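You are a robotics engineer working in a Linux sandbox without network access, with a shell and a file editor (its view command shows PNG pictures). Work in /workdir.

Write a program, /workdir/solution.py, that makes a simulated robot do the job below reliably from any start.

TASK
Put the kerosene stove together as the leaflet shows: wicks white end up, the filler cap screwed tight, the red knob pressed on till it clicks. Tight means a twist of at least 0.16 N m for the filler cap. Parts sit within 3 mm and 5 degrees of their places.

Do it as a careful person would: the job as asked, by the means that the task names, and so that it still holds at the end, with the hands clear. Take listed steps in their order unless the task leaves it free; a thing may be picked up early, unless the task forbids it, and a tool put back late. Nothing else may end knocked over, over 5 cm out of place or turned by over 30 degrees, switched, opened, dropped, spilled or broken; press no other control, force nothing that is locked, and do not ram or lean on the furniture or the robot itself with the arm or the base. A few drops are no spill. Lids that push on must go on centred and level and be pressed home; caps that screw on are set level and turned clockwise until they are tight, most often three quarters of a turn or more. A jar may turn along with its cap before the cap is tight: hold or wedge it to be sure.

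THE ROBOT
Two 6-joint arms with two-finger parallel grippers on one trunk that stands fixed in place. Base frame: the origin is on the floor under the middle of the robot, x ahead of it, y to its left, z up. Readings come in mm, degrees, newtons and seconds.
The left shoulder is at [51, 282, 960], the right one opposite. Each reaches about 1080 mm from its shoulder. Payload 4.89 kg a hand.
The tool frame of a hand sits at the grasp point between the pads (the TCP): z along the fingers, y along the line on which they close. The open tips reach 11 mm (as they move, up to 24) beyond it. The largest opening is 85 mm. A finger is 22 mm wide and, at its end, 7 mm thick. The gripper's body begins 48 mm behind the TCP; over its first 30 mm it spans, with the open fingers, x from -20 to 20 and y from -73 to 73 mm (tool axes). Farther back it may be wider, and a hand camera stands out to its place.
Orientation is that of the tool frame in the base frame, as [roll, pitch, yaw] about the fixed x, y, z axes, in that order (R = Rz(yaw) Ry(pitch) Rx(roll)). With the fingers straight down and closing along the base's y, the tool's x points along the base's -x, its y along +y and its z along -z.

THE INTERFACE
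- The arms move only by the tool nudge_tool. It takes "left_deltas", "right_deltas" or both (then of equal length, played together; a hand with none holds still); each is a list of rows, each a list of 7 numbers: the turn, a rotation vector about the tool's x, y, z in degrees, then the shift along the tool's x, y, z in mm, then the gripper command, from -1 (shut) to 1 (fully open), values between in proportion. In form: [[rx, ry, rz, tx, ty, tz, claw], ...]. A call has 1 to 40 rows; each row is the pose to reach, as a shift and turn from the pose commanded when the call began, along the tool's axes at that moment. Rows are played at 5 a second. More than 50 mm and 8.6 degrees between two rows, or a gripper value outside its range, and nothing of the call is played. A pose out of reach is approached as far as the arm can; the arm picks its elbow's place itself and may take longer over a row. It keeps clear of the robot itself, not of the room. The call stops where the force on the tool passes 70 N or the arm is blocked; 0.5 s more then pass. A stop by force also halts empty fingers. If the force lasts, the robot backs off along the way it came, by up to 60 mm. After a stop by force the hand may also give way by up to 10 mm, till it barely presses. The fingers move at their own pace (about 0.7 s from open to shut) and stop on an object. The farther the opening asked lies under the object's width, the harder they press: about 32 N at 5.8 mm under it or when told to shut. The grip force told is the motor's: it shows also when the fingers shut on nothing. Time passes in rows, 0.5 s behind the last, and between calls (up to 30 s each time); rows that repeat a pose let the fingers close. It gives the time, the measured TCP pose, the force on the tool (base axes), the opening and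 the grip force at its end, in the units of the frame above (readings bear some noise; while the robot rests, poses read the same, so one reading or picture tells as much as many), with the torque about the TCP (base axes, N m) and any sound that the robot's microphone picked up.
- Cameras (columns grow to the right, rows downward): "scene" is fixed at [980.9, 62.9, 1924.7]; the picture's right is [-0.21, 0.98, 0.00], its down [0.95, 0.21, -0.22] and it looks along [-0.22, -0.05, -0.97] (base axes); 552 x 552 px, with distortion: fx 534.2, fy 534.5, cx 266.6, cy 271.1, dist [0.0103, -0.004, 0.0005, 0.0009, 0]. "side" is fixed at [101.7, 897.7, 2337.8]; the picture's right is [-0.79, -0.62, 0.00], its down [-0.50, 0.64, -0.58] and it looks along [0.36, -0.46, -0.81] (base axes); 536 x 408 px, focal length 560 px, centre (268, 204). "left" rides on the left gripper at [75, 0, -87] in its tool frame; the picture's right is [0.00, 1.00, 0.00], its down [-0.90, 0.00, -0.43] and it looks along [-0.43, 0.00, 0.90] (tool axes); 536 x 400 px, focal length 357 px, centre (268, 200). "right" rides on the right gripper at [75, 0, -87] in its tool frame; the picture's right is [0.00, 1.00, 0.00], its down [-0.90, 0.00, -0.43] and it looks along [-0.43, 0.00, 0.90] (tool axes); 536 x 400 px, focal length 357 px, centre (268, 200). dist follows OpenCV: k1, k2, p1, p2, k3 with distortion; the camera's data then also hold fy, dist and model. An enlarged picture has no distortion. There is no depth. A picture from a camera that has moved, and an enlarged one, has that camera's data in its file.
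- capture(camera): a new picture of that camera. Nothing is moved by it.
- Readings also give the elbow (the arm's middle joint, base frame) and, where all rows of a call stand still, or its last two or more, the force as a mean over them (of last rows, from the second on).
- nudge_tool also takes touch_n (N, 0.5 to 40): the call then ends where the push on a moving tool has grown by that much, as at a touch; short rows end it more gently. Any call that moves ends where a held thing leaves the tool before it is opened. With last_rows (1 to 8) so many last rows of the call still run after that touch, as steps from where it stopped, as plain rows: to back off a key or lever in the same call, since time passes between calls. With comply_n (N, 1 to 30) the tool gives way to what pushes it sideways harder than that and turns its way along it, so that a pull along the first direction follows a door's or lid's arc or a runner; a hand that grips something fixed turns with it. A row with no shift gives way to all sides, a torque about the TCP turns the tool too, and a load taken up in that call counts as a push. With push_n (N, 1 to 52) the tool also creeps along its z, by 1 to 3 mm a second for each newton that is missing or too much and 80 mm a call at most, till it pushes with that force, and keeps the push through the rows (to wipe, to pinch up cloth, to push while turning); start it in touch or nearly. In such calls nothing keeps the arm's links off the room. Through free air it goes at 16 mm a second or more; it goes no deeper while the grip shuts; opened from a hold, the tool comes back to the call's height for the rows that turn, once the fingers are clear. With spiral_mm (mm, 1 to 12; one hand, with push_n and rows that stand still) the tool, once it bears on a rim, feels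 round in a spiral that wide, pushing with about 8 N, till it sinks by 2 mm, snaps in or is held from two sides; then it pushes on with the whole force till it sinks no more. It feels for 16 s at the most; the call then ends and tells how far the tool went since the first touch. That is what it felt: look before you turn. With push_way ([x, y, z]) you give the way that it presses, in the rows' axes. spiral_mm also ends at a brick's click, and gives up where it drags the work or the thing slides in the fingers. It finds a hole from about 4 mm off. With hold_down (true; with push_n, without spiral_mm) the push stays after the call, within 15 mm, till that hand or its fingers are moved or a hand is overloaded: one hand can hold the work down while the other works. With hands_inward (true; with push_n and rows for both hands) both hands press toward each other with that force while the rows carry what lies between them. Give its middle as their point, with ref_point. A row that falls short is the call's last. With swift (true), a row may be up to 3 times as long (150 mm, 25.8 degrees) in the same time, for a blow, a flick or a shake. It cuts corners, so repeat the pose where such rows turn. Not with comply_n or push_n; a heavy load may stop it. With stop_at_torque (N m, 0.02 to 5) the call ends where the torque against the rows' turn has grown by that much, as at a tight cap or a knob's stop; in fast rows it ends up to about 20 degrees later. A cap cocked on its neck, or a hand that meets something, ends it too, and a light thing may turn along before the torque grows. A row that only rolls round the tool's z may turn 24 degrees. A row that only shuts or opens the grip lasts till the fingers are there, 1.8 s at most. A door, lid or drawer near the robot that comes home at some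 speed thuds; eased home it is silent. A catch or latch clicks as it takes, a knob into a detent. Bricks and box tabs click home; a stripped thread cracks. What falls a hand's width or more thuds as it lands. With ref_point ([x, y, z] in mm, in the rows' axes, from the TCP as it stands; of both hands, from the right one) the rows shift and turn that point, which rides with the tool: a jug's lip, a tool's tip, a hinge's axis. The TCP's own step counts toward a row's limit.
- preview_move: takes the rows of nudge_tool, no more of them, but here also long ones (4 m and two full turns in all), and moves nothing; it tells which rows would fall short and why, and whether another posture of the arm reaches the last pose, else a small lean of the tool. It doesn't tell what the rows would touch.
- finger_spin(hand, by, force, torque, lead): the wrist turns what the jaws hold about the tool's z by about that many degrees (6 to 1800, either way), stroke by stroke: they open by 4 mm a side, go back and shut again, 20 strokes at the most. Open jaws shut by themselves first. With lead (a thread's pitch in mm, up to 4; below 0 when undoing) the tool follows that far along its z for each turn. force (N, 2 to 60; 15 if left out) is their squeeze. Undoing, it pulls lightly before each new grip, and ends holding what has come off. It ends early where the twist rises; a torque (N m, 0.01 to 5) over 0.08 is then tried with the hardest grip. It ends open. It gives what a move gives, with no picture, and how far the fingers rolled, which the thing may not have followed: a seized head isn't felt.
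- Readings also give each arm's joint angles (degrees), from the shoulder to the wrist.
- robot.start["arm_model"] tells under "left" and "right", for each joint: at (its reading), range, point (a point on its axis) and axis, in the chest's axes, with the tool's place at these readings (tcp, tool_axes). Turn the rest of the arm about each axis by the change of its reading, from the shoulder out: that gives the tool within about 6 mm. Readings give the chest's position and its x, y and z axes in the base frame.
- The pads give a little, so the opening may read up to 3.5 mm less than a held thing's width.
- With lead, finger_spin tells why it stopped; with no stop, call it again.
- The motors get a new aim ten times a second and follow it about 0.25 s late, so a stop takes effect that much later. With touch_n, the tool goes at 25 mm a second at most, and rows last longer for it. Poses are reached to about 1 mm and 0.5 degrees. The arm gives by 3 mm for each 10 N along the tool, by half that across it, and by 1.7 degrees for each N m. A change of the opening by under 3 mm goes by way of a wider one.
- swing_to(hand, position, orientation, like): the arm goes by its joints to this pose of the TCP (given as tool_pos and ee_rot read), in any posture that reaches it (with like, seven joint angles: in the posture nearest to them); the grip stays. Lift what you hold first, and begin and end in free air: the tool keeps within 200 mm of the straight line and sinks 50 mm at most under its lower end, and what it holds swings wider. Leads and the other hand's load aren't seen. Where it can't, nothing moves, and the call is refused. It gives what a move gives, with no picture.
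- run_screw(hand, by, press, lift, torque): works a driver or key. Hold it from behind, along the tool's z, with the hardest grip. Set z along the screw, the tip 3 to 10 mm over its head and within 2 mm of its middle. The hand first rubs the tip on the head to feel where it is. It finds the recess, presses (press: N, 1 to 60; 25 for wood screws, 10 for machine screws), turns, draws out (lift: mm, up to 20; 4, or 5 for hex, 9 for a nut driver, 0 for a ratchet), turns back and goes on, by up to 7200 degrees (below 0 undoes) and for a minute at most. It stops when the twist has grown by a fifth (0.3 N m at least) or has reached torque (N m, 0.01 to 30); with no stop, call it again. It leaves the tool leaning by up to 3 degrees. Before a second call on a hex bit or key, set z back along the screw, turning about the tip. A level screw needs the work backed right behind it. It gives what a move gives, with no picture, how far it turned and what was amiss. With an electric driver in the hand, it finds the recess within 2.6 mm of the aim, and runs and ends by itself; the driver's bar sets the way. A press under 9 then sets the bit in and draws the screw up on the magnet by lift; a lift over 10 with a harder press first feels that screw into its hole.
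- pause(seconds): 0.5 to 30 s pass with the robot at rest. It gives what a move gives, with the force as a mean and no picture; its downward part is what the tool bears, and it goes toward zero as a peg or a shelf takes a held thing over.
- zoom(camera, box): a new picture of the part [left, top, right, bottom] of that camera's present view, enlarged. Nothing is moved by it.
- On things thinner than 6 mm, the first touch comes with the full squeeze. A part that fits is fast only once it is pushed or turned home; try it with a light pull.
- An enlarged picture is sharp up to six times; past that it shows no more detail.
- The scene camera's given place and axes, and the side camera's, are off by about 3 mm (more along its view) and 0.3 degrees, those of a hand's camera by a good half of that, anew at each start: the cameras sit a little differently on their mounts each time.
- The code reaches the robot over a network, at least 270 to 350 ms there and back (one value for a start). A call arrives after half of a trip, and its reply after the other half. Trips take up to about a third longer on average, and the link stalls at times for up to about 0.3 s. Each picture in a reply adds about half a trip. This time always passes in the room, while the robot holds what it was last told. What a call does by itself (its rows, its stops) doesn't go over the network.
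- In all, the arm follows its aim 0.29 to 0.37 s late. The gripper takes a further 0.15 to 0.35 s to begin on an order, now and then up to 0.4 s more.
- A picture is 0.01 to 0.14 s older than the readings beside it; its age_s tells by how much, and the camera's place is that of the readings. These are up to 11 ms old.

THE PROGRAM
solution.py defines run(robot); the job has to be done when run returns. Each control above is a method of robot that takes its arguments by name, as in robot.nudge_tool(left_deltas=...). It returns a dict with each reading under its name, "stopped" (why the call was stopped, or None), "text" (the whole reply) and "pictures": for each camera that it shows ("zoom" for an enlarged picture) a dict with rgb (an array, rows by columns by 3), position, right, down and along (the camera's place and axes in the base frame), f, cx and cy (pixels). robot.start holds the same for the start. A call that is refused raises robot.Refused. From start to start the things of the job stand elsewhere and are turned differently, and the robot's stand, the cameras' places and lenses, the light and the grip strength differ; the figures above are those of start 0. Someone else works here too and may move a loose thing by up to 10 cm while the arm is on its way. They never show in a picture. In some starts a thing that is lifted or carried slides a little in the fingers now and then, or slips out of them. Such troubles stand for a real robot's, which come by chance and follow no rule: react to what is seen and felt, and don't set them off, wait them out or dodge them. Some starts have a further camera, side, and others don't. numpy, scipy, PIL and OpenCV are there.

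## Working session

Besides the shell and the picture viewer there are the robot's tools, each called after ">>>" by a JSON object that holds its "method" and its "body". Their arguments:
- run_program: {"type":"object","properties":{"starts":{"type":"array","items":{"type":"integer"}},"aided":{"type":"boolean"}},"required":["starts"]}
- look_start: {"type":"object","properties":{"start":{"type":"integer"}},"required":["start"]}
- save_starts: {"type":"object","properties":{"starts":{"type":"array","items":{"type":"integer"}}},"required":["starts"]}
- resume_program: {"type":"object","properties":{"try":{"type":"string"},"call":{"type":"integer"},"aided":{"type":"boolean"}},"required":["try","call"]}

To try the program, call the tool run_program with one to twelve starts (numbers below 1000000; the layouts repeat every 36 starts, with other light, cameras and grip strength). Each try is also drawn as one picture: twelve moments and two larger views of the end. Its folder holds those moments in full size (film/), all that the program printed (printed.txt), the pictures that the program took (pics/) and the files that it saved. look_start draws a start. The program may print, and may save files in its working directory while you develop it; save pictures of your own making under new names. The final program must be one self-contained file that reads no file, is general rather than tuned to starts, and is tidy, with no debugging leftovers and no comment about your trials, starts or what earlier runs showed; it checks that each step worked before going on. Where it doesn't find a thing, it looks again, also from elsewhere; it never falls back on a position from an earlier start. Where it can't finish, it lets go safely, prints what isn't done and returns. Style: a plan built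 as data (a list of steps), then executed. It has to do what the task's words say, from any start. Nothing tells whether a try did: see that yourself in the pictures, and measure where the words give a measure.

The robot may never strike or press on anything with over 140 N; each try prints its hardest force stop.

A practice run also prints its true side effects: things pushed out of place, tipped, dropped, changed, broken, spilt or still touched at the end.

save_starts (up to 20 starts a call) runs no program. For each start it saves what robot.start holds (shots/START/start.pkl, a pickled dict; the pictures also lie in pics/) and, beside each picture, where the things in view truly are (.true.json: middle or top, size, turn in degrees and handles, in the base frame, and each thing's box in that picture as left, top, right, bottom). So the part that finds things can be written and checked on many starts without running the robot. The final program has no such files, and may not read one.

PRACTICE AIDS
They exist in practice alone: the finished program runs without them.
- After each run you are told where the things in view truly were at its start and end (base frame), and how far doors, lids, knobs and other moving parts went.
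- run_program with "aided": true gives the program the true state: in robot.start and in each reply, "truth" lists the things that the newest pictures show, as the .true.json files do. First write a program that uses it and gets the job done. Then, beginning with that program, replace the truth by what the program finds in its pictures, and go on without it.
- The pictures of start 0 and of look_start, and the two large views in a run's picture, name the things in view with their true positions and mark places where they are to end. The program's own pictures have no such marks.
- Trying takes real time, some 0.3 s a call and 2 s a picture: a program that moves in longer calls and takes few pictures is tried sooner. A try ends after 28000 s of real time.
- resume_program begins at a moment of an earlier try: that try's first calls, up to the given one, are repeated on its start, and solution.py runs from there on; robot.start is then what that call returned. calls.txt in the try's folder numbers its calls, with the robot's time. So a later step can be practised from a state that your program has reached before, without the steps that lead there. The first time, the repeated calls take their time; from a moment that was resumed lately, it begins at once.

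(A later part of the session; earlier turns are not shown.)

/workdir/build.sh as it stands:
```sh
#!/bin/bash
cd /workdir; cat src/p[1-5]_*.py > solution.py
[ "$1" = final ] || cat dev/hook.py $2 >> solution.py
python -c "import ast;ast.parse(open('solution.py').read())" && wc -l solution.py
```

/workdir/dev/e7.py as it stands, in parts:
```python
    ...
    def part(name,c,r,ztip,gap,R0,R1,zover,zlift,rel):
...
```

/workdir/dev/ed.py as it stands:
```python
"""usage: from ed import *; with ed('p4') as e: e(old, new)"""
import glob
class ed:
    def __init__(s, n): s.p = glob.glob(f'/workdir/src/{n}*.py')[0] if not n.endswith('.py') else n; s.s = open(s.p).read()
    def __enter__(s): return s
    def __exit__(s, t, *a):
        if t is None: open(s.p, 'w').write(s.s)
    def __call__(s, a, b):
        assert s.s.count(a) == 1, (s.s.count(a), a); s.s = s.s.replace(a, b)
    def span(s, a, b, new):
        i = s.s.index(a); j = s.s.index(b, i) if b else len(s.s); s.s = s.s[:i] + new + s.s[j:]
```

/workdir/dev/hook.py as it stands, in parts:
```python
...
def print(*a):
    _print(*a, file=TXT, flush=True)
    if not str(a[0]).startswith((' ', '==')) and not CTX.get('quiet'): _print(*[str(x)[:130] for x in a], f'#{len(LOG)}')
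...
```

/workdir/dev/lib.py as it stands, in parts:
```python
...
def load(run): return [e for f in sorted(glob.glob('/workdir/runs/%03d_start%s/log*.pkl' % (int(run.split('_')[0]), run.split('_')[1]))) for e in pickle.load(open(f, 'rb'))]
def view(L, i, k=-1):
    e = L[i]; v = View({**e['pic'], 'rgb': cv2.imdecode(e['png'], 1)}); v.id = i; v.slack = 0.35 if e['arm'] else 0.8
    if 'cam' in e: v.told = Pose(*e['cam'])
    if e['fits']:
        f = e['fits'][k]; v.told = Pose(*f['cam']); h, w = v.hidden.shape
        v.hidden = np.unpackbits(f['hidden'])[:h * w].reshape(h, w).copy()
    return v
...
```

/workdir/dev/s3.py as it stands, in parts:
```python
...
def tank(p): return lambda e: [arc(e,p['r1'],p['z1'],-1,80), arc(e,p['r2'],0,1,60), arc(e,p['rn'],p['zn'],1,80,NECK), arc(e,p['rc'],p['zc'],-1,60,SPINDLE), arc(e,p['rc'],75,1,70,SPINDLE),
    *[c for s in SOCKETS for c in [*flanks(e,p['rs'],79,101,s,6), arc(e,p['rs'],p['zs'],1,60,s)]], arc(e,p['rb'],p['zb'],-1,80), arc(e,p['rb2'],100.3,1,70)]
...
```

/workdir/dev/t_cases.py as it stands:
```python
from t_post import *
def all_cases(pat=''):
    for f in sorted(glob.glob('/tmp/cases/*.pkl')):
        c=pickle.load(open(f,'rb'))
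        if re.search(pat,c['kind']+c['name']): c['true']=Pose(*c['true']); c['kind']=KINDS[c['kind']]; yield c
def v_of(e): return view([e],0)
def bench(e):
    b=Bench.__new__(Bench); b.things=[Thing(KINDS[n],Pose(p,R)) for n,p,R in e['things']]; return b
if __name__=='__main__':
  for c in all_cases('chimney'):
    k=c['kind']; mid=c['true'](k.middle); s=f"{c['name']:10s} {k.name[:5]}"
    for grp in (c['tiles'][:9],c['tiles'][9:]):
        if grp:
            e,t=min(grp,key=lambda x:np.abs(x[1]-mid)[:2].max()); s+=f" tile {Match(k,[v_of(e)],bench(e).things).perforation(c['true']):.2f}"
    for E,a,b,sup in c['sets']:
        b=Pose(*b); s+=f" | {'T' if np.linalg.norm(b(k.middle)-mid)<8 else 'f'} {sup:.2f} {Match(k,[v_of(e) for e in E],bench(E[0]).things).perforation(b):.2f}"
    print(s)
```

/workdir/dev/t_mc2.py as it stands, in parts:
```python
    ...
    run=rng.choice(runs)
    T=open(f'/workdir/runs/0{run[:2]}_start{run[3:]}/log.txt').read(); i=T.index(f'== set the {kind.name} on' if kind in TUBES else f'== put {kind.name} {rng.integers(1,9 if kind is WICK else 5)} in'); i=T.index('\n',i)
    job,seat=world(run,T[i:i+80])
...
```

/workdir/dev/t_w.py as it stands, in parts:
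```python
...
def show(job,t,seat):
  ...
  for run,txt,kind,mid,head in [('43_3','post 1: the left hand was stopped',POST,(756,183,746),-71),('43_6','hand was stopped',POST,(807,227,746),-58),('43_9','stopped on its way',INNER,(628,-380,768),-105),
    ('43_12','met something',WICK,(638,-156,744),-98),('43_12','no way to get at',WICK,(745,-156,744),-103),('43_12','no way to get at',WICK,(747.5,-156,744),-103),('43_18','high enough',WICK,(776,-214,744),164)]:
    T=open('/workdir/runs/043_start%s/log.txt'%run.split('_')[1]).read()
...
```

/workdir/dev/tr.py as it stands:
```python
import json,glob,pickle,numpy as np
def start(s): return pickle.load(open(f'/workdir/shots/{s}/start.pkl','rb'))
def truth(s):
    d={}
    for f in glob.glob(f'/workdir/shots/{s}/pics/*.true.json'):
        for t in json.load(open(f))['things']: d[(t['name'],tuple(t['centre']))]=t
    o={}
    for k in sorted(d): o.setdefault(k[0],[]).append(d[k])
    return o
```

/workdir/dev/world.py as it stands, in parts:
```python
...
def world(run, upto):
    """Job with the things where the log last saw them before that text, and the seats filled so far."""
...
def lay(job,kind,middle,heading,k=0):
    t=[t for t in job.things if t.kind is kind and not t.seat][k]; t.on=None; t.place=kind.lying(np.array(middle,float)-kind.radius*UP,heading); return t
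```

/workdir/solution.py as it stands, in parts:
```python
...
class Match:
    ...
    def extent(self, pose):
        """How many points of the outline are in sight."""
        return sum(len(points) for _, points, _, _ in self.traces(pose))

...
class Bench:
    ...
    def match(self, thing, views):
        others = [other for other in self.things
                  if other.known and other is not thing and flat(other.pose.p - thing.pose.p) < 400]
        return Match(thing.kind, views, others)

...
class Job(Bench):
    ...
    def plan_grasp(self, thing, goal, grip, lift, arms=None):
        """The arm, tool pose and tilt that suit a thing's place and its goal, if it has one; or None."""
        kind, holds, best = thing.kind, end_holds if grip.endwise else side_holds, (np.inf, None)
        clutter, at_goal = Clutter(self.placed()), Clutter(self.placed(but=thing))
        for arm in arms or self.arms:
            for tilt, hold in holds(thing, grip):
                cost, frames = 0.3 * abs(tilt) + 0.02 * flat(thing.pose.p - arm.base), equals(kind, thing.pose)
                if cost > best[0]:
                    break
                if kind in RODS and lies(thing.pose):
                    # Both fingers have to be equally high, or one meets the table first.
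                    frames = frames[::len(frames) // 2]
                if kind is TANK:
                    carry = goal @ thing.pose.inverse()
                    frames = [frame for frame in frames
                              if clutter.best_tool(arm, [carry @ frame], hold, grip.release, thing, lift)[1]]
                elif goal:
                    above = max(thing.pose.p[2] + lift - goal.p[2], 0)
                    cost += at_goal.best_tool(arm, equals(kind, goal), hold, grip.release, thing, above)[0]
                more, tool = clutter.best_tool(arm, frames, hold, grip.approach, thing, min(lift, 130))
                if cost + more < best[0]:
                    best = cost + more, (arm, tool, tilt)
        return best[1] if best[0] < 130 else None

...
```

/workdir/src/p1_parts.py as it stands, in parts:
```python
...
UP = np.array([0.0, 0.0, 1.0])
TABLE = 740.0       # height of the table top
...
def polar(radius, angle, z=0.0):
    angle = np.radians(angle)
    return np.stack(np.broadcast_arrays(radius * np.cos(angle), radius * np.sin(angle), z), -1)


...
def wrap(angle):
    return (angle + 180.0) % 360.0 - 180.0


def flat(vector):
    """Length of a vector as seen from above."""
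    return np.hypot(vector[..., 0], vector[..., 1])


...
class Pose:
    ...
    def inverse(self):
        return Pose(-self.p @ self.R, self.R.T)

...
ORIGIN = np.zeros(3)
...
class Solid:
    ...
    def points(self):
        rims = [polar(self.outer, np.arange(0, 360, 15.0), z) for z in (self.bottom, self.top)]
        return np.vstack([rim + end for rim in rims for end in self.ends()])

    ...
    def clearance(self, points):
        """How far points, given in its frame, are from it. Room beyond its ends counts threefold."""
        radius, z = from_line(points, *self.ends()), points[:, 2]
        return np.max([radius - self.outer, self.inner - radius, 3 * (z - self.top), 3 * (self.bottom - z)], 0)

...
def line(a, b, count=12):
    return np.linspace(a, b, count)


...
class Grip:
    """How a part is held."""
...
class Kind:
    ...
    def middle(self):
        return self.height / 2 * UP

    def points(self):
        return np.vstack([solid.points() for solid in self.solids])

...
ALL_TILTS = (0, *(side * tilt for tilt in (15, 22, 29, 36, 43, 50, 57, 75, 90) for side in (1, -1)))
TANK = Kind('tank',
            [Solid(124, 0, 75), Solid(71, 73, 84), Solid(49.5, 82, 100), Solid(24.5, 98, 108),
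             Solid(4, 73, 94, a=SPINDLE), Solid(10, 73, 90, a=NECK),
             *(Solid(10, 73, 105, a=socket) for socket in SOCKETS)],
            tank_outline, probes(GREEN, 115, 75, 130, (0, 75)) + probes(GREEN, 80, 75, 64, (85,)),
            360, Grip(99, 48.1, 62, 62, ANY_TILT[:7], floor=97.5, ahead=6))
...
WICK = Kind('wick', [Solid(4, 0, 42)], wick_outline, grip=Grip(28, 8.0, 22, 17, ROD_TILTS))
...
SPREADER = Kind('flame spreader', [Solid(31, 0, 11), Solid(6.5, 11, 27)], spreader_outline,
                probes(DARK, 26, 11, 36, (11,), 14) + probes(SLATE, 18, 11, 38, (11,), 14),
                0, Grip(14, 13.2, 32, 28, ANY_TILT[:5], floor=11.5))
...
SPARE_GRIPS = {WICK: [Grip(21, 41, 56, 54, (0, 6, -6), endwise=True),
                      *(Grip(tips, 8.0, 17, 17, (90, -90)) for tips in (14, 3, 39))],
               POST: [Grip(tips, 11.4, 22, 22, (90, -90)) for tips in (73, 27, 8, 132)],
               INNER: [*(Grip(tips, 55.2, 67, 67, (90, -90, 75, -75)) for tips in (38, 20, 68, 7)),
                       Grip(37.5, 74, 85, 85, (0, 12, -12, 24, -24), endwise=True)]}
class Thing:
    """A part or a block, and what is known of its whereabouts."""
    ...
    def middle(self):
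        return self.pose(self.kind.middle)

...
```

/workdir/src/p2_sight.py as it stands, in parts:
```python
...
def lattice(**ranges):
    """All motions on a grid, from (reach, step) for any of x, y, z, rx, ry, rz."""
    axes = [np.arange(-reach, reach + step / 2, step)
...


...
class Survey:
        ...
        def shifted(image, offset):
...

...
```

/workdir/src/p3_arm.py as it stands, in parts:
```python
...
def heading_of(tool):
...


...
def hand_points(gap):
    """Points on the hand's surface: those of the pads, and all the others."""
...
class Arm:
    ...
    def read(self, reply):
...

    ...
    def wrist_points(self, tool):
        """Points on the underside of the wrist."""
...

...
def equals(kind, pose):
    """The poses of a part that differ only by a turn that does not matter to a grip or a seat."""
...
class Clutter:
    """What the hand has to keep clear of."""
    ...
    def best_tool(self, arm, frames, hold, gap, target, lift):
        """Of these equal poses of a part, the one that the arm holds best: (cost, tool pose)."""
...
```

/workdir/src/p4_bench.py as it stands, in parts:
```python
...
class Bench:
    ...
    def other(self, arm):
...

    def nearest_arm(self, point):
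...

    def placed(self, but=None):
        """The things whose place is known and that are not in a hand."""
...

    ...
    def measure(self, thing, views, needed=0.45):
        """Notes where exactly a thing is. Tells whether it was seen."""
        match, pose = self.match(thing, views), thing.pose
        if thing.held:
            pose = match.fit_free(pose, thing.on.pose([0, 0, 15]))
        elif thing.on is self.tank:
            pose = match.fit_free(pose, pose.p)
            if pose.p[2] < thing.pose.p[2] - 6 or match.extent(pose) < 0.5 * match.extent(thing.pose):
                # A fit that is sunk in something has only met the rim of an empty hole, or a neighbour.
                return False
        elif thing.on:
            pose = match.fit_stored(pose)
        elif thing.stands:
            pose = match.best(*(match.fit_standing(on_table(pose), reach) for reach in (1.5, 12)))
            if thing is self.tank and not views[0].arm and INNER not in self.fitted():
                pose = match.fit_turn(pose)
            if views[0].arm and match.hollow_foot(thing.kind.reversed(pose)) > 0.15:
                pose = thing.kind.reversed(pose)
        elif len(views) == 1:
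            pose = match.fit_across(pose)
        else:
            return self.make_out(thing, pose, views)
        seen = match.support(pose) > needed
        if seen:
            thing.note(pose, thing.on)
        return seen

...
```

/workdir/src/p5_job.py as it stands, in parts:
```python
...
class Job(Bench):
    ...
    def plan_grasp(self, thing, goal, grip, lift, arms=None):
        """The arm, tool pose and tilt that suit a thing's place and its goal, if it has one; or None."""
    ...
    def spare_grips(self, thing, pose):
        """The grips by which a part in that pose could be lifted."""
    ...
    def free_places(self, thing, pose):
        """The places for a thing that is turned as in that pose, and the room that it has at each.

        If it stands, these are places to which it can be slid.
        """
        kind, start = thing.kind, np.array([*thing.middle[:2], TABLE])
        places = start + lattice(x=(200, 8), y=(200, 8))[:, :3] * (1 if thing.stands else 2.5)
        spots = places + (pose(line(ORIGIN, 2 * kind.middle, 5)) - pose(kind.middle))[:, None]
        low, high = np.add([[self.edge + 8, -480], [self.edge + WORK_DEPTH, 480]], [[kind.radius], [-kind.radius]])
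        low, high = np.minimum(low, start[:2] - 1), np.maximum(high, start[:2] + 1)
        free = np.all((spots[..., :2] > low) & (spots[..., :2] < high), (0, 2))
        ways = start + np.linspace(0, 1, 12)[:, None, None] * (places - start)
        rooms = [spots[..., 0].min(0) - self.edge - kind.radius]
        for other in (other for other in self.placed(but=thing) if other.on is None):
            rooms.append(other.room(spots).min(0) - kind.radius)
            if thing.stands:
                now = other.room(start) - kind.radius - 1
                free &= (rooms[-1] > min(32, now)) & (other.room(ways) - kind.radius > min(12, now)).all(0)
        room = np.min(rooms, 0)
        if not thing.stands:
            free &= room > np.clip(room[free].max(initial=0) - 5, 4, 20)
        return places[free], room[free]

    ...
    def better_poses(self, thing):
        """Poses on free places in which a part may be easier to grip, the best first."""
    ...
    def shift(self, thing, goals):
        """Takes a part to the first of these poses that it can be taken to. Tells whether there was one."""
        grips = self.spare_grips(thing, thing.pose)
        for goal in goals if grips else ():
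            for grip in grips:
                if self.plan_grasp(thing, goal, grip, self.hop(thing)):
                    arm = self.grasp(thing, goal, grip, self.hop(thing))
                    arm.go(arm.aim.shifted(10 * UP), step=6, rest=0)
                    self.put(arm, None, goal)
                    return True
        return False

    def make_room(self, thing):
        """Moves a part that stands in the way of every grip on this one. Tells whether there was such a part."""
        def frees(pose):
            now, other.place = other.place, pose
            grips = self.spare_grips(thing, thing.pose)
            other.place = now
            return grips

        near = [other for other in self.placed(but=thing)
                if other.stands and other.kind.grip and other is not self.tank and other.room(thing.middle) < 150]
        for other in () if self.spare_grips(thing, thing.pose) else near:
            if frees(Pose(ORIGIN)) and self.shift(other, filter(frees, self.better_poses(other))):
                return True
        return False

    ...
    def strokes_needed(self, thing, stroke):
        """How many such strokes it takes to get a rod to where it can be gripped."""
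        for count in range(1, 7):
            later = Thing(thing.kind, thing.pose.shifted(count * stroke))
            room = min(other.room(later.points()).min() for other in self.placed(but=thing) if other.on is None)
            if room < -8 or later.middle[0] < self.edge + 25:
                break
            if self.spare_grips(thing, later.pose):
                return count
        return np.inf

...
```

View /tmp/v.png

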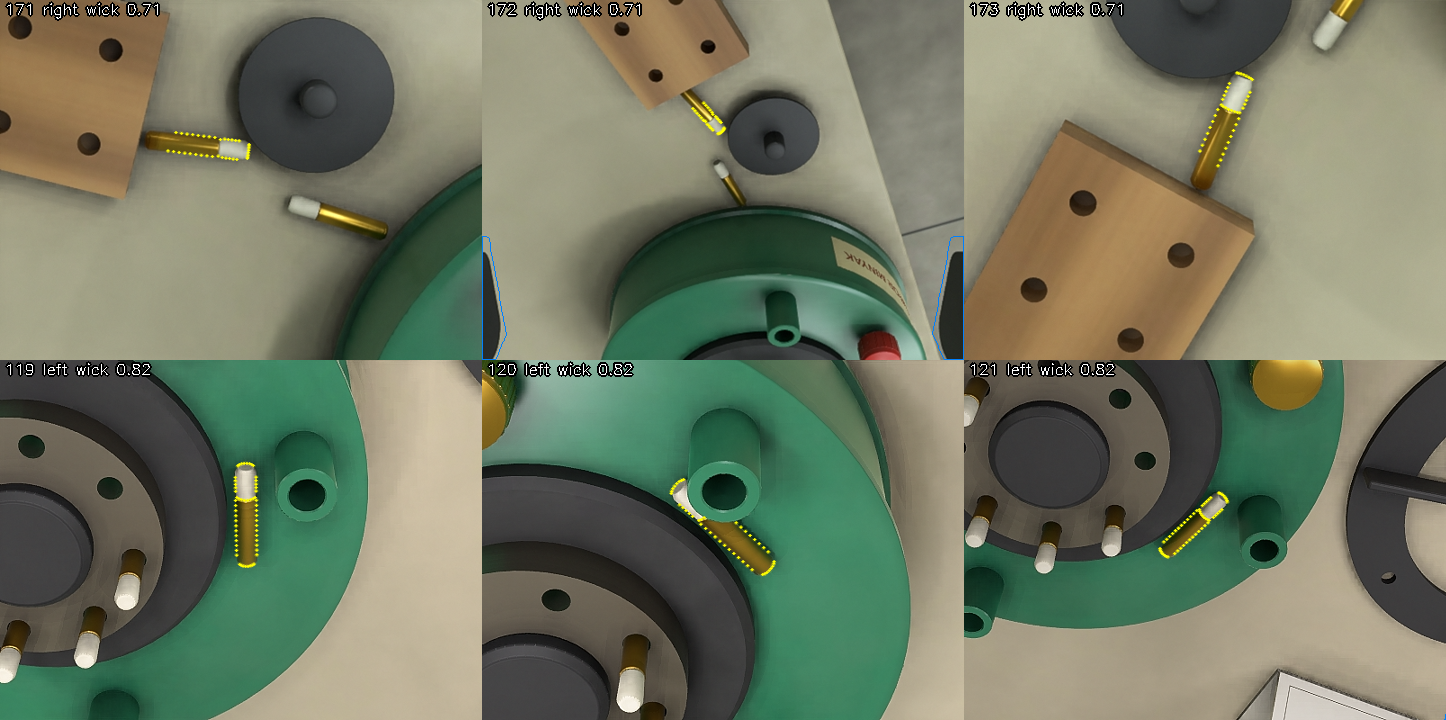

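```bash
cd /workdir/dev && cat world.py && cat > t_50.py <<'E'
from t_w import *
def why(job,t):
    cl=Clutter(job.placed())
    for g in [replace(WICK.grip,tilts=ALL_TILTS),*SPARE_GRIPS[WICK]]:
        best=(np.inf,)
        for arm in job.arms:
            for tilt,hold in (end_holds if g.endwise else side_holds)(t,g):
                fr=equals(WICK,t.pose); c,tool=cl.best_tool(arm,fr[::len(fr)//2],hold,g.approach,t,60)
                if c<best[0]: best=(c,arm,tool,tilt)
        if len(best)==1: print('  ',g.tips,'none'); continue
        c,arm,tool,tilt=best; pads,oth=(tool(p) for p in hand_points(g.approach)); r=[]
        for th,pose,s,top in cl.solids:
            for nm,p in (('pad',pads),('body',oth),('wrist',arm.wrist_points(tool))):
                d=s.clearance(pose.inverse()(p)).min()
                if d<4 and th is not t: r.append(f'{th.kind.name}/{s.outer} {nm} {d:.1f}')
        print('  ',g.tips,round(c),arm.name,tilt,round(heading_of(tool)),r)
for run,mid,head in (('50_11',(759,-128,744),106),('50_18',(946,47,819),158)):
    job,seat=world(run,'no way to get at'); t=lay(job,WICK,mid,head); print(run,show(job,t,seat)); why(job,t)
E
OMP_NUM_THREADS=1 python t_50.py
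```

```text
# offline world for planning tests
import sys; sys.path.insert(0,'/workdir/dev')
from lib import *
import re, types
def world(run, upto):
    """Job with the things where the log last saw them before that text, and the seats filled so far."""
    s=int(run.split('_')[1]); start=pickle.load(open(f'/workdir/shots/{s%36 if s%36<20 else 0}/start.pkl','rb'))
    job=Job(types.SimpleNamespace(start=start)); job.edge=Survey(job.whole_scene).edge
    T=open('/workdir/runs/%03d_start%d/log.txt'%(int(run.split('_')[0]),s)).read(); T=T[:T.index(upto)]
    for t in job.things[:10]:
        m=[m for m in re.findall(r'see '+t.kind.name+r' \[\d+\] ([\d.]+)/\d+ \[(\S+) (\S+) 740.0 lean 0.0 yaw (\S+)\]',T) if float(m[0])>0.65]
        if t.kind is TANK: yaw=float(re.findall(r'see tank \[\d+\] [\d.]+/\d+ \[\S+ \S+ (?:739\.\d|740\.[1-9]) lean 0.0 yaw (\S+)\]',T)[-1])
        t.place,t.lost=standing([float(m[-1][1]),float(m[-1][2]),740],yaw if t.kind is TANK else float(m[-1][3])),False
    steps=re.findall(r'== (.*) \(',T)[:-1]
    for st in PLAN:
        if st.arguments and st.title in steps:
            seat=st.arguments[0]; t=min((t for t in job.things if t.kind is seat.kind and not t.seat),key=lambda t:t.pose.p[0]+0.3*abs(t.pose.p[1])); t.on,t.place,t.seat=job.tank,standing(seat.place),seat
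    for a in job.arms: a.calibrated=True
    return job, next(st.arguments[0] for st in PLAN if st.title==re.findall(r'== (.*) \(',T)[-1])
def lay(job,kind,middle,heading,k=0):
    t=[t for t in job.things if t.kind is kind and not t.seat][k]; t.on=None; t.place=kind.lying(np.array(middle,float)-kind.radius*UP,heading); return t
50_11 there is no way to get at the wick 71s
   28 84 left -90 -74 ['tank/10 body 1.3', 'flame spreader/31 pad -3.6']
   21 576 right 0 16 ['wick block/40 pad -19.8', 'wick block/9 pad 2.9', 'flame spreader/31 pad -9.3', 'flame spreader/6.5 pad 2.1']
   14 277 left -90 -74 ['wick block/40 pad -8.4']
   3 352 left -90 -74 ['wick block/40 pad -19.4', 'wick block/9 pad -4.0']
   39 292 right 90 106 ['flame spreader/31 pad -12.0']
50_18 there is no way to get at the wick 1s
   28 556 left -57 -22 ['tank/124 pad 2.4', 'tank/71 pad -10.9', 'tank/49.5 pad 3.1', 'tank/10 pad -4.5']
   21 none
   14 none
   3 none
   39 none
```

```bash
cd /workdir && python - <<'E'
import sys; sys.path.insert(0,'/workdir/dev')
from ed import *
with ed('p5') as e:
    e('''"""Moves a part that stands in the way of every grip on this one. Tells whether there was such a part."""''','''"""Moves a part that leaves the fingers no room at this one. Tells whether there was such a part."""''')
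    e('''            grips = self.spare_grips(thing, thing.pose)
            other.place = now
            return grips
''','''            free = other.room(thing.points()).min() > 20 and self.spare_grips(thing, thing.pose)
            other.place = now
            return free
''')
    e('''        for other in () if self.spare_grips(thing, thing.pose) else near:
            if frees(Pose(ORIGIN)) and self.shift(other, filter(frees, self.better_poses(other))):
''','''        for other in near:
            in_the_way = not frees(other.place) and frees(Pose(ORIGIN))
            if in_the_way and self.shift(other, filter(frees, self.better_poses(other))):
''')
    e('''        for count in range(1, 7):
            later = Thing(thing.kind, thing.pose.shifted(count * stroke))
            room = min(other.room(later.points()).min() for other in self.placed(but=thing) if other.on is None)
            if room < -8 or later.middle[0] < self.edge + 25:
                break
''','''        solids, on_tank = Clutter(self.placed(but=thing)).solids, self.tank.room(thing.middle) < 0
        for count in range(1, 7):
            later = Thing(thing.kind, thing.pose.shifted(count * stroke))
            axis = later.pose(line(ORIGIN, 2 * thing.kind.middle))
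            room = min(solid.clearance(pose.inverse()(axis)).min() for _, pose, solid, _ in solids)
            if room < -4 or later.middle[0] < self.edge + 25 or (on_tank and self.tank.room(later.middle) > -12):
                break
''')
E
cd dev; sed -i 's/; why(job,t)$//' t_50.py; cat > t_tank.py <<'E'
from t_w import *
import collections
rng=np.random.default_rng(int(sys.argv[1])); C=collections.Counter(); t0=time.time()
runs=[f'42_{s}' for s in (217,224,225,226,227,228,229,230,231,232,233,234)]
while time.time()-t0<60:
    run=rng.choice(runs); T=open(f'/workdir/runs/0{run[:2]}_start{run[3:]}/log.txt').read(); i=T.index(f'== put wick {rng.integers(1,9)} in'); i=T.index('\n',i)
    job,seat=world(run,T[i:i+80])
    while True:
        r,a,h=rng.uniform(75,120),rng.uniform(0,360),rng.uniform(0,360); t=lay(job,WICK,job.tank.pose.p+polar(r,a,79),h)
        if min(s.clearance(p.inverse()(t.pose(line(3*UP,39*UP)))).min() for _,p,s,_ in Clutter(job.placed(but=t)).solids)>3.5: break
    res=show(job,t,seat); C[res.split()[0]]+=1
    if not res.startswith(('direct','spare')): print(run,round(r),round(wrap(a-job.tank.pose.yaw)),round(wrap(h-a)),'head',round(h),res,flush=True)
print(C)
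E
export OMP_NUM_THREADS=1; python t_50.py & python t_tank.py 0; wait
```

```text
42_227 97 120 16 head 336 there is no way to get at the wick 2s
42_234 79 -11 -101 head 108 drag right [851. -60. 877.] 2s
42_234 120 122 -176 head 166 there is no way to get at the wick 1s
Counter({'spare': 10, 'direct': 4, 'there': 2, 'drag': 1})
50_11 there is no way to get at the wick 69s
50_18 drag left [941.  58. 874.] 2s
```

```bash
cd /workdir/dev && sed -i 's/^for run,mid,head in/if __name__=="__main__":\n  for run,mid,head in/' t_50.py && cat > t_x.py <<'E'
from t_50 import *
if sys.argv[1]=='a':
    job,seat=world('50_11','no way to get at'); t=lay(job,WICK,(759,-128,744),106)
    sp=next(o for o in job.things if o.kind is SPREADER); print(sp.pose.p,job.edge,job.tank.pose.p); G=job.better_poses(sp); print([g.p for g in G], len(job.spare_grips(sp,sp.pose)), sp.room(t.points()).min())
    print([bool(job.plan_grasp(sp,g,replace(sp.kind.grip,tilts=ALL_TILTS),10)) for g in G])
    sp.place=Pose(ORIGIN); print(job.spare_grips(t,t.pose)); why(job,t)
else:
  for run,r,a,h in (('42_227',97,120,336),('42_234',110,122,166)):
    job,seat=world(run,'== put wick 5 in'); t=lay(job,WICK,job.tank.pose.p+polar(r,a+job.tank.pose.yaw,79),h); print(t.middle,job.tank.pose.p); why(job,t)
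E
export OMP_NUM_THREADS=1; python t_x.py a > /tmp/a.txt & python t_x.py b; wait; cat /tmp/a.txt
```

```text
[870.53  20.04 819.  ] [795.9  82.  740. ]
   28 none
   21 320 left -6 66 ['tank/71 pad -11.7', 'tank/49.5 pad 2.5', 'wick/4 body 1.3']
   14 288 left 90 -24 ['tank/124 pad 2.4', 'tank/10 pad -4.8']
   3 284 left 90 -24 ['tank/124 pad 2.4', 'tank/71 pad -5.7']
   39 none
[1023.72  -65.59  819.  ] [919.1 -31.6 740. ]
   28 284 right -57 -14 ['tank/124 pad 2.4', 'tank/10 pad -4.4']
   21 none
   14 none
   3 none
   39 none
[720.6 -93.5 740. ] 660.0 [795.8  81.3 740. ]
[array([704.6, -93.5, 740. ])] 1 1.6369452053490505
[True]
[Grip(tips=28, width=8.0, approach=22, release=17, tilts=(0, 15, -15, 22, -22, 29, -29, 36, -36, 43, -43, 50, -50, 57, -57, 75, -75, 90, -90), floor=-inf, ahead=0.0, aside=0.0, endwise=False), Grip(tips=39, width=8.0, approach=17, release=17, tilts=(90, -90), floor=-inf, ahead=0.0, aside=0.0, endwise=False)]
   28 21 right 75 106 []
   21 294 right 6 16 ['wick block/40 pad -19.2', 'wick block/9 pad 3.1']
   14 276 left -90 -74 ['wick block/40 pad -8.4']
   3 352 left -90 -74 ['wick block/40 pad -19.4', 'wick block/9 pad -4.0']
   39 17 right 90 106 []
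```

```bash
cd /workdir && python - <<'E'
import sys; sys.path.insert(0,'/workdir/dev')
from ed import *
with ed('p5') as e:
    e('''        If it stands, these are places to which it can be slid.
        """
        kind, start = thing.kind, np.array([*thing.middle[:2], TABLE])
        places = start + lattice(x=(200, 8), y=(200, 8))[:, :3] * (1 if thing.stands else 2.5)
''','''        If it is too heavy or too far away to be lifted over others, these are places to which it can be slid.
        """
        kind, start = thing.kind, np.array([*thing.middle[:2], TABLE])
        slid = thing.stands and (kind is TANK or flat(start - self.nearest_arm(start).base) > 880)
        places = start + lattice(x=(200, 8), y=(200, 8))[:, :3] * (1 if slid else 2.5)
''')
    e('''            if thing.stands:
                now = other.room(start)''','''            if slid:
                now = other.room(start)''')
    e('''        if not thing.stands:
            free &= room >''','''        if not slid:
            free &= room >''')
with ed('p1') as e:
    e('''for tips in (14, 3, 39))],''','''for tips in (14, 3, 39)),
                      *(Grip(tips, 8.0, 13, 17, (90, -90, 57, -57)) for tips in (21, 9, 33))],''')
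E
cd dev; export OMP_NUM_THREADS=1; python t_50.py > /tmp/a.txt & sed -i 's/<60/<90/' t_tank.py; python t_tank.py 0; wait; cat /tmp/a.txt; cat dry.py | head -40
```

```text
42_227 97 120 16 head 336 there is no way to get at the wick 1s
42_234 79 -11 -101 head 108 drag right [851. -60. 877.] 3s
42_234 120 122 -176 head 166 there is no way to get at the wick 1s
42_224 89 -40 -146 head 311 there is no way to get at the wick 1s
Counter({'spare': 15, 'direct': 8, 'there': 3, 'drag': 1})
50_11 spare tips 21 right head -74 lean 0 tilt -90 crowd 72 over -330 -> [ 879. -128.  744.] to 180 lean 90 15s
50_18 drag left [922.  53. 874.] 2s
import sys,time,pickle
from tr import *
exec(''.join(open(f'/workdir/src/{n}.py').read() for n in('p1_parts','p2_sight','p3_arm','p4_bench','p5_job')))
np.set_printoptions(suppress=True,precision=0)
LAY=pickle.load(open('/workdir/dev/lay.pkl','rb'))
class Fake:
    def __init__(s,n):
        s.start=start(n);s.st=dict(s.start);s.rows=0;s.calls=0;s.pics=0;s.minspare=99
    def nudge_tool(s,**k):
        for a in s.job.arms:
            rows=k.get(a.name+'_deltas')
            if rows:
                assert len(rows)<=40
                r=np.array(rows);d=np.diff(np.vstack([np.zeros(7),r]),axis=0);assert np.linalg.norm(d[:,3:6],axis=1).max()<50,d
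                s.rows+=len(rows);s.calls+=1
                for row in r: s.minspare=min(s.minspare,a.spare(a.aim@Pose(row[3:6],rotation(row[:3]))))
                p=a.aim@Pose(r[-1,3:6],rotation(r[-1,:3]))
                s.st[a.name+'_tool_pos']=p.p;s.st[a.name+'_ee_rot']=Rotation.from_matrix(p.R).as_euler('xyz',degrees=True)
                s.st[a.name+'_finger_gap']=max(a.gap,s.width if a.gap==0 else 0)
        s.st['stopped']=None;s.st['text']='snap torque asked';return s.st
    def finger_spin(s,**k): return s.st
    def capture(s,camera,**k):
        s.pics+=1;a=[a for a in s.job.arms if a.name==camera][0];c=a.pose@CAMERA_MOUNT
        p=dict(rgb=np.zeros((40,53,3),'u1'),position=c.p,right=c.R[:,0],down=c.R[:,1],along=c.R[:,2],f=35.,cx=26,cy=20)
        return dict(pictures={camera:p,'zoom':p})
    zoom=capture
def survey(s):
    for a in s.arms: s.park(a)
    s.edge,L=s.robot.lay
    for t in s.things:
        if t.on is None: t.place=standing(*L[t.kind.name]);t.lost=False
def survey2(s):
    survey(s)
    for t in s.things:
        for a in s.arms: a.side_room=max(a.side_room,a.side*t.middle[1]+WALL_GAP)
Job.survey=survey2
Job.close_views=lambda s,*a:[]
Job.measure=lambda s,*a,**k:True
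Match.extent=lambda s,p:99
Match.fit_standing=lambda s,p,*a:p
```

```bash
cd /workdir/dev; export OMP_NUM_THREADS=1; sed -i "s/('42_234',110,122,166))/('42_224',89,-40,311))/" t_x.py; python t_x.py b > /tmp/a.txt & tail -22 dry.py; timeout 100 python dry.py 0 1 8 19 2>&1 | tail -12; wait; cat /tmp/a.txt
```

```text
Job.lower=lambda s,arm,pose,f=3:(arm.rise(-s.height_over(arm,pose)),0)[1]
def cal(s,arm): arm.calibrated=True
Job.calibrate=cal
_g=Job.grasp
def grasp(s,t,*a,**k):
    s.robot.width=t.kind.grip.width;arm=_g(s,t,*a,**k)
    c=Clutter(s.placed()).crowding(arm,arm.pose,t.kind.grip.approach,t)
    s.robot.log.append(f'{t.kind.name[:5]}:{arm.name[0]}{180-arm.pose.lean:.0f}/{wrap(bearing(arm.pose.R[:,1])-90):.0f}'+(f'!{c:.0f}' if c>12 else ''));return arm
Job.grasp=grasp
_l=Job.let_go
def let_go(s,arm,*a):
    s.robot.log or s.robot.log.append("");t=arm.load;c=Clutter(s.placed()).crowding(arm,arm.pose.shifted(4*UP*(t.kind is not TANK)),t.kind.grip.release,t);s.robot.log[-1]+=f'>{wrap(bearing(arm.pose.R[:,1])-90):.0f}'+(f'!{c:.0f}' if c>12 else '')+(f'{t.pose.p[:2]}' if t is s.tank else '')
    _l(s,arm,*a)
Job.let_go=let_go
if __name__=='__main__':
  for n in eval(sys.argv[1]):
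    t0=time.time();r=Fake(n);r.lay=LAY[n];r.log=[];j=Job(r);r.job=j
    if n==9: r.lay[1]['inner chimney']=(np.array([657,-297,740.]),0)
    try:
        for st in PLAN: getattr(j,st.action.__name__)(*st.arguments)
    except Trouble as e: r.log.append(f'TROUBLE {st.title} {e}')
    print(n,' '.join(l for l in r.log if len(sys.argv)>2 or not l.startswith('wick') or '!' in l),f'| rows {r.rows} calls {r.calls} pics {r.pics} spare {r.minspare:.0f} {time.time()-t0:.0f}s',flush=True)
Traceback (most recent call last):
  File "/workdir/dev/dry.py", line 59, in <module>
    for n in eval(sys.argv[1]):
             ~~~~^^^^^^^^^^^^^
TypeError: 'int' object is not iterable
[870.53  20.04 819.  ] [795.9  82.  740. ]
   28 none
   21 320 left -6 66 ['tank/71 pad -11.7', 'tank/49.5 pad 2.5', 'wick/4 body 1.3']
   14 288 left 90 -24 ['tank/124 pad 2.4', 'tank/10 pad -4.8']
   3 284 left 90 -24 ['tank/124 pad 2.4', 'tank/71 pad -5.7']
   39 none
   21 none
   9 124 left 90 -24 ['tank/124 pad 2.4', 'tank/71 pad 0.5', 'tank/10 pad 0.6']
   33 none
[790.05 136.44 819.  ] [800.9  48.1 740. ]
   28 340 left 90 -49 ['tank/124 pad 2.4', 'tank/71 pad -6.8', 'tank/10 pad -3.9']
   21 278 left -6 41 ['tank/71 pad -10.1']
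   14 284 left 90 -49 ['tank/124 pad 2.4', 'tank/10 pad -4.9']
   3 277 left 90 -49 ['tank/124 pad 2.4', 'tank/10 pad -4.8']
   39 304 left 90 -49 ['tank/124 pad 2.4', 'tank/71 pad -8.4', 'tank/49.5 pad 2.9', 'tank/10 pad 2.5']
   21 289 left 90 -49 ['tank/124 pad 2.4', 'tank/71 pad 1.5', 'tank/10 pad -4.4']
   9 277 left 90 -49 ['tank/124 pad 2.4', 'tank/10 pad -4.8']
   33 343 left 90 -49 ['tank/124 pad 2.4', 'tank/71 pad -8.4', 'tank/10 pad -3.5']
```

```bash
cd /workdir && python - <<'E'
import sys; sys.path.insert(0,'/workdir/dev')
from ed import *
with ed('p5') as e:
    e('''        return best[1] if best[0] < 130 else None''','''        last_resort = goal and grip in SPARE_GRIPS.get(kind, ())
        return best[1] if best[0] < (160 if last_resort else 130) else None''')
E
cd dev; export OMP_NUM_THREADS=1; cat > t_seat.py <<'E'
from t_cases import *
# replay every on-seat measurement of some runs with the new rejection
for run in sys.argv[1:]:
    L=load(run); T=open('/workdir/runs/%03d_start%s/log.txt'%(int(run.split('_')[0]),run.split('_')[1])).read(); n=bad=0; worst=9
    for name,ids in re.findall(r'see ([a-z ]+) (\[[\d, ]+\]).*\n  SITS .* True',T):
        ids=eval(ids); F=[f for f in L[ids[0]]['fits'] if f['kind']==name]; a,b=(Pose(f['p'],f['R']) for f in (F[0],F[-1]))
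        B=bench(L[ids[-1]]); t=min((t for t in B.things if t.kind.name==name),key=lambda t:np.linalg.norm(t.pose.p-b.p))
        m=B.match(t,[view(L,i) for i in ids]); r=m.extent(b)/max(m.extent(t.pose),1); worst=min(worst,r); n+=1; bad+=r<.5 or b.p[2]<t.pose.p[2]-6
    print(run,n,'rejected',bad,'worst ratio',round(worst,2)); del L
E
timeout 150 python dry.py "[0,1,8,19]" > /tmp/a.txt 2>&1 & python t_seat.py 49_269 49_270 49_276 49_291 48_265 48_261; wait; cut -c1-330 /tmp/a.txt; cd ..; ./build.sh final && awk 'length>118{print FNR": "length}' solution.py; cp -r src old/src_v9
```

```text
49_269 19 rejected 0 worst ratio 0.99
49_270 19 rejected 0 worst ratio 0.99
49_276 19 rejected 0 worst ratio 1.0
49_291 19 rejected 0 worst ratio 0.96
48_265 19 rejected 0 worst ratio 0.99
48_261 19 rejected 0 worst ratio 0.99
0 red k:r0/-10>27 fille:l0/-20>-73 tank:l0/-13>-13[815.   1.] inner:r0/-10>17 flame:r8/0>17 outer:r8/-10>17!13 heat :r8/-20>17 post:l0/-3>-23 post:l22/7>-23 post:l15/7>-13 post:l0/17>-13 pan s:l0/0>-3 | rows 1848 calls 234 pics 57 spare 5 13s
1 tank:r8/20>30[892.   6.] tank:l15/-20>-20[868. -50.] red k:r0/-10>20 fille:l0/-20>-60 tank:r8/20>20[804. -18.] inner:r8/-10>20 flame:r8/-40>20 outer:r29/-20>20!20 heat :r0/-30>10 post:l8/-13>-30 post:l29/-3>-20 post:l8/-3>-20 post:l0/7>-20 pan s:l0/30>10 | rows 1982 calls 250 pics 64 spare 5 17s
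8 tank:l8/-10>30[800.  53.] red k:r0/-10>30 fille:l0/-20>20 inner:r8/0>20 flame:r8/-10>20 outer:r15/0>20!18 heat :r22/0>20 post:l0/14>-20 post:l8/14>-20 post:l15/24>-20 post:l8/24>-10 pan s:l0/-3>-50 | rows 2021 calls 241 pics 59 spare 5 12s
19 red k:r8/-40>27 fille:l0/-20>-73 inner:r8/0>27 flame:r8/10>27 outer:r29/-20>17!20 heat :r50/0>0 heat :r8/0>17 post:l0/-10>-23 post:l22/-0>-23 post:l8/-0>-13 post:l0/10>-13 pan s:l0/9>-3 | rows 1904 calls 239 pics 59 spare 6 14s
2172 solution.py
```

```bash
cd /workdir && ./build.sh final && diff -rq src old/src_v9; tail -12 solution.py; grep -c "practice\|pickle\|open(" solution.py; ls runs | tail -3; python -c "import solution; print(len(solution.PLAN))"; rm -rf __pycache__
```

```text
2172 solution.py
    Step('take the hands away', Job.clear_hands),
]


def run(robot):
    job = Job(robot)
    for index, step in enumerate(PLAN):
        if not job.attempt(step):
            job.give_up()
            print('Not done: ' + '; '.join(rest.title for rest in PLAN[index:]))
            return
    print('The stove is put together.')
0
050_start4
050_start7
050_start8
24
```

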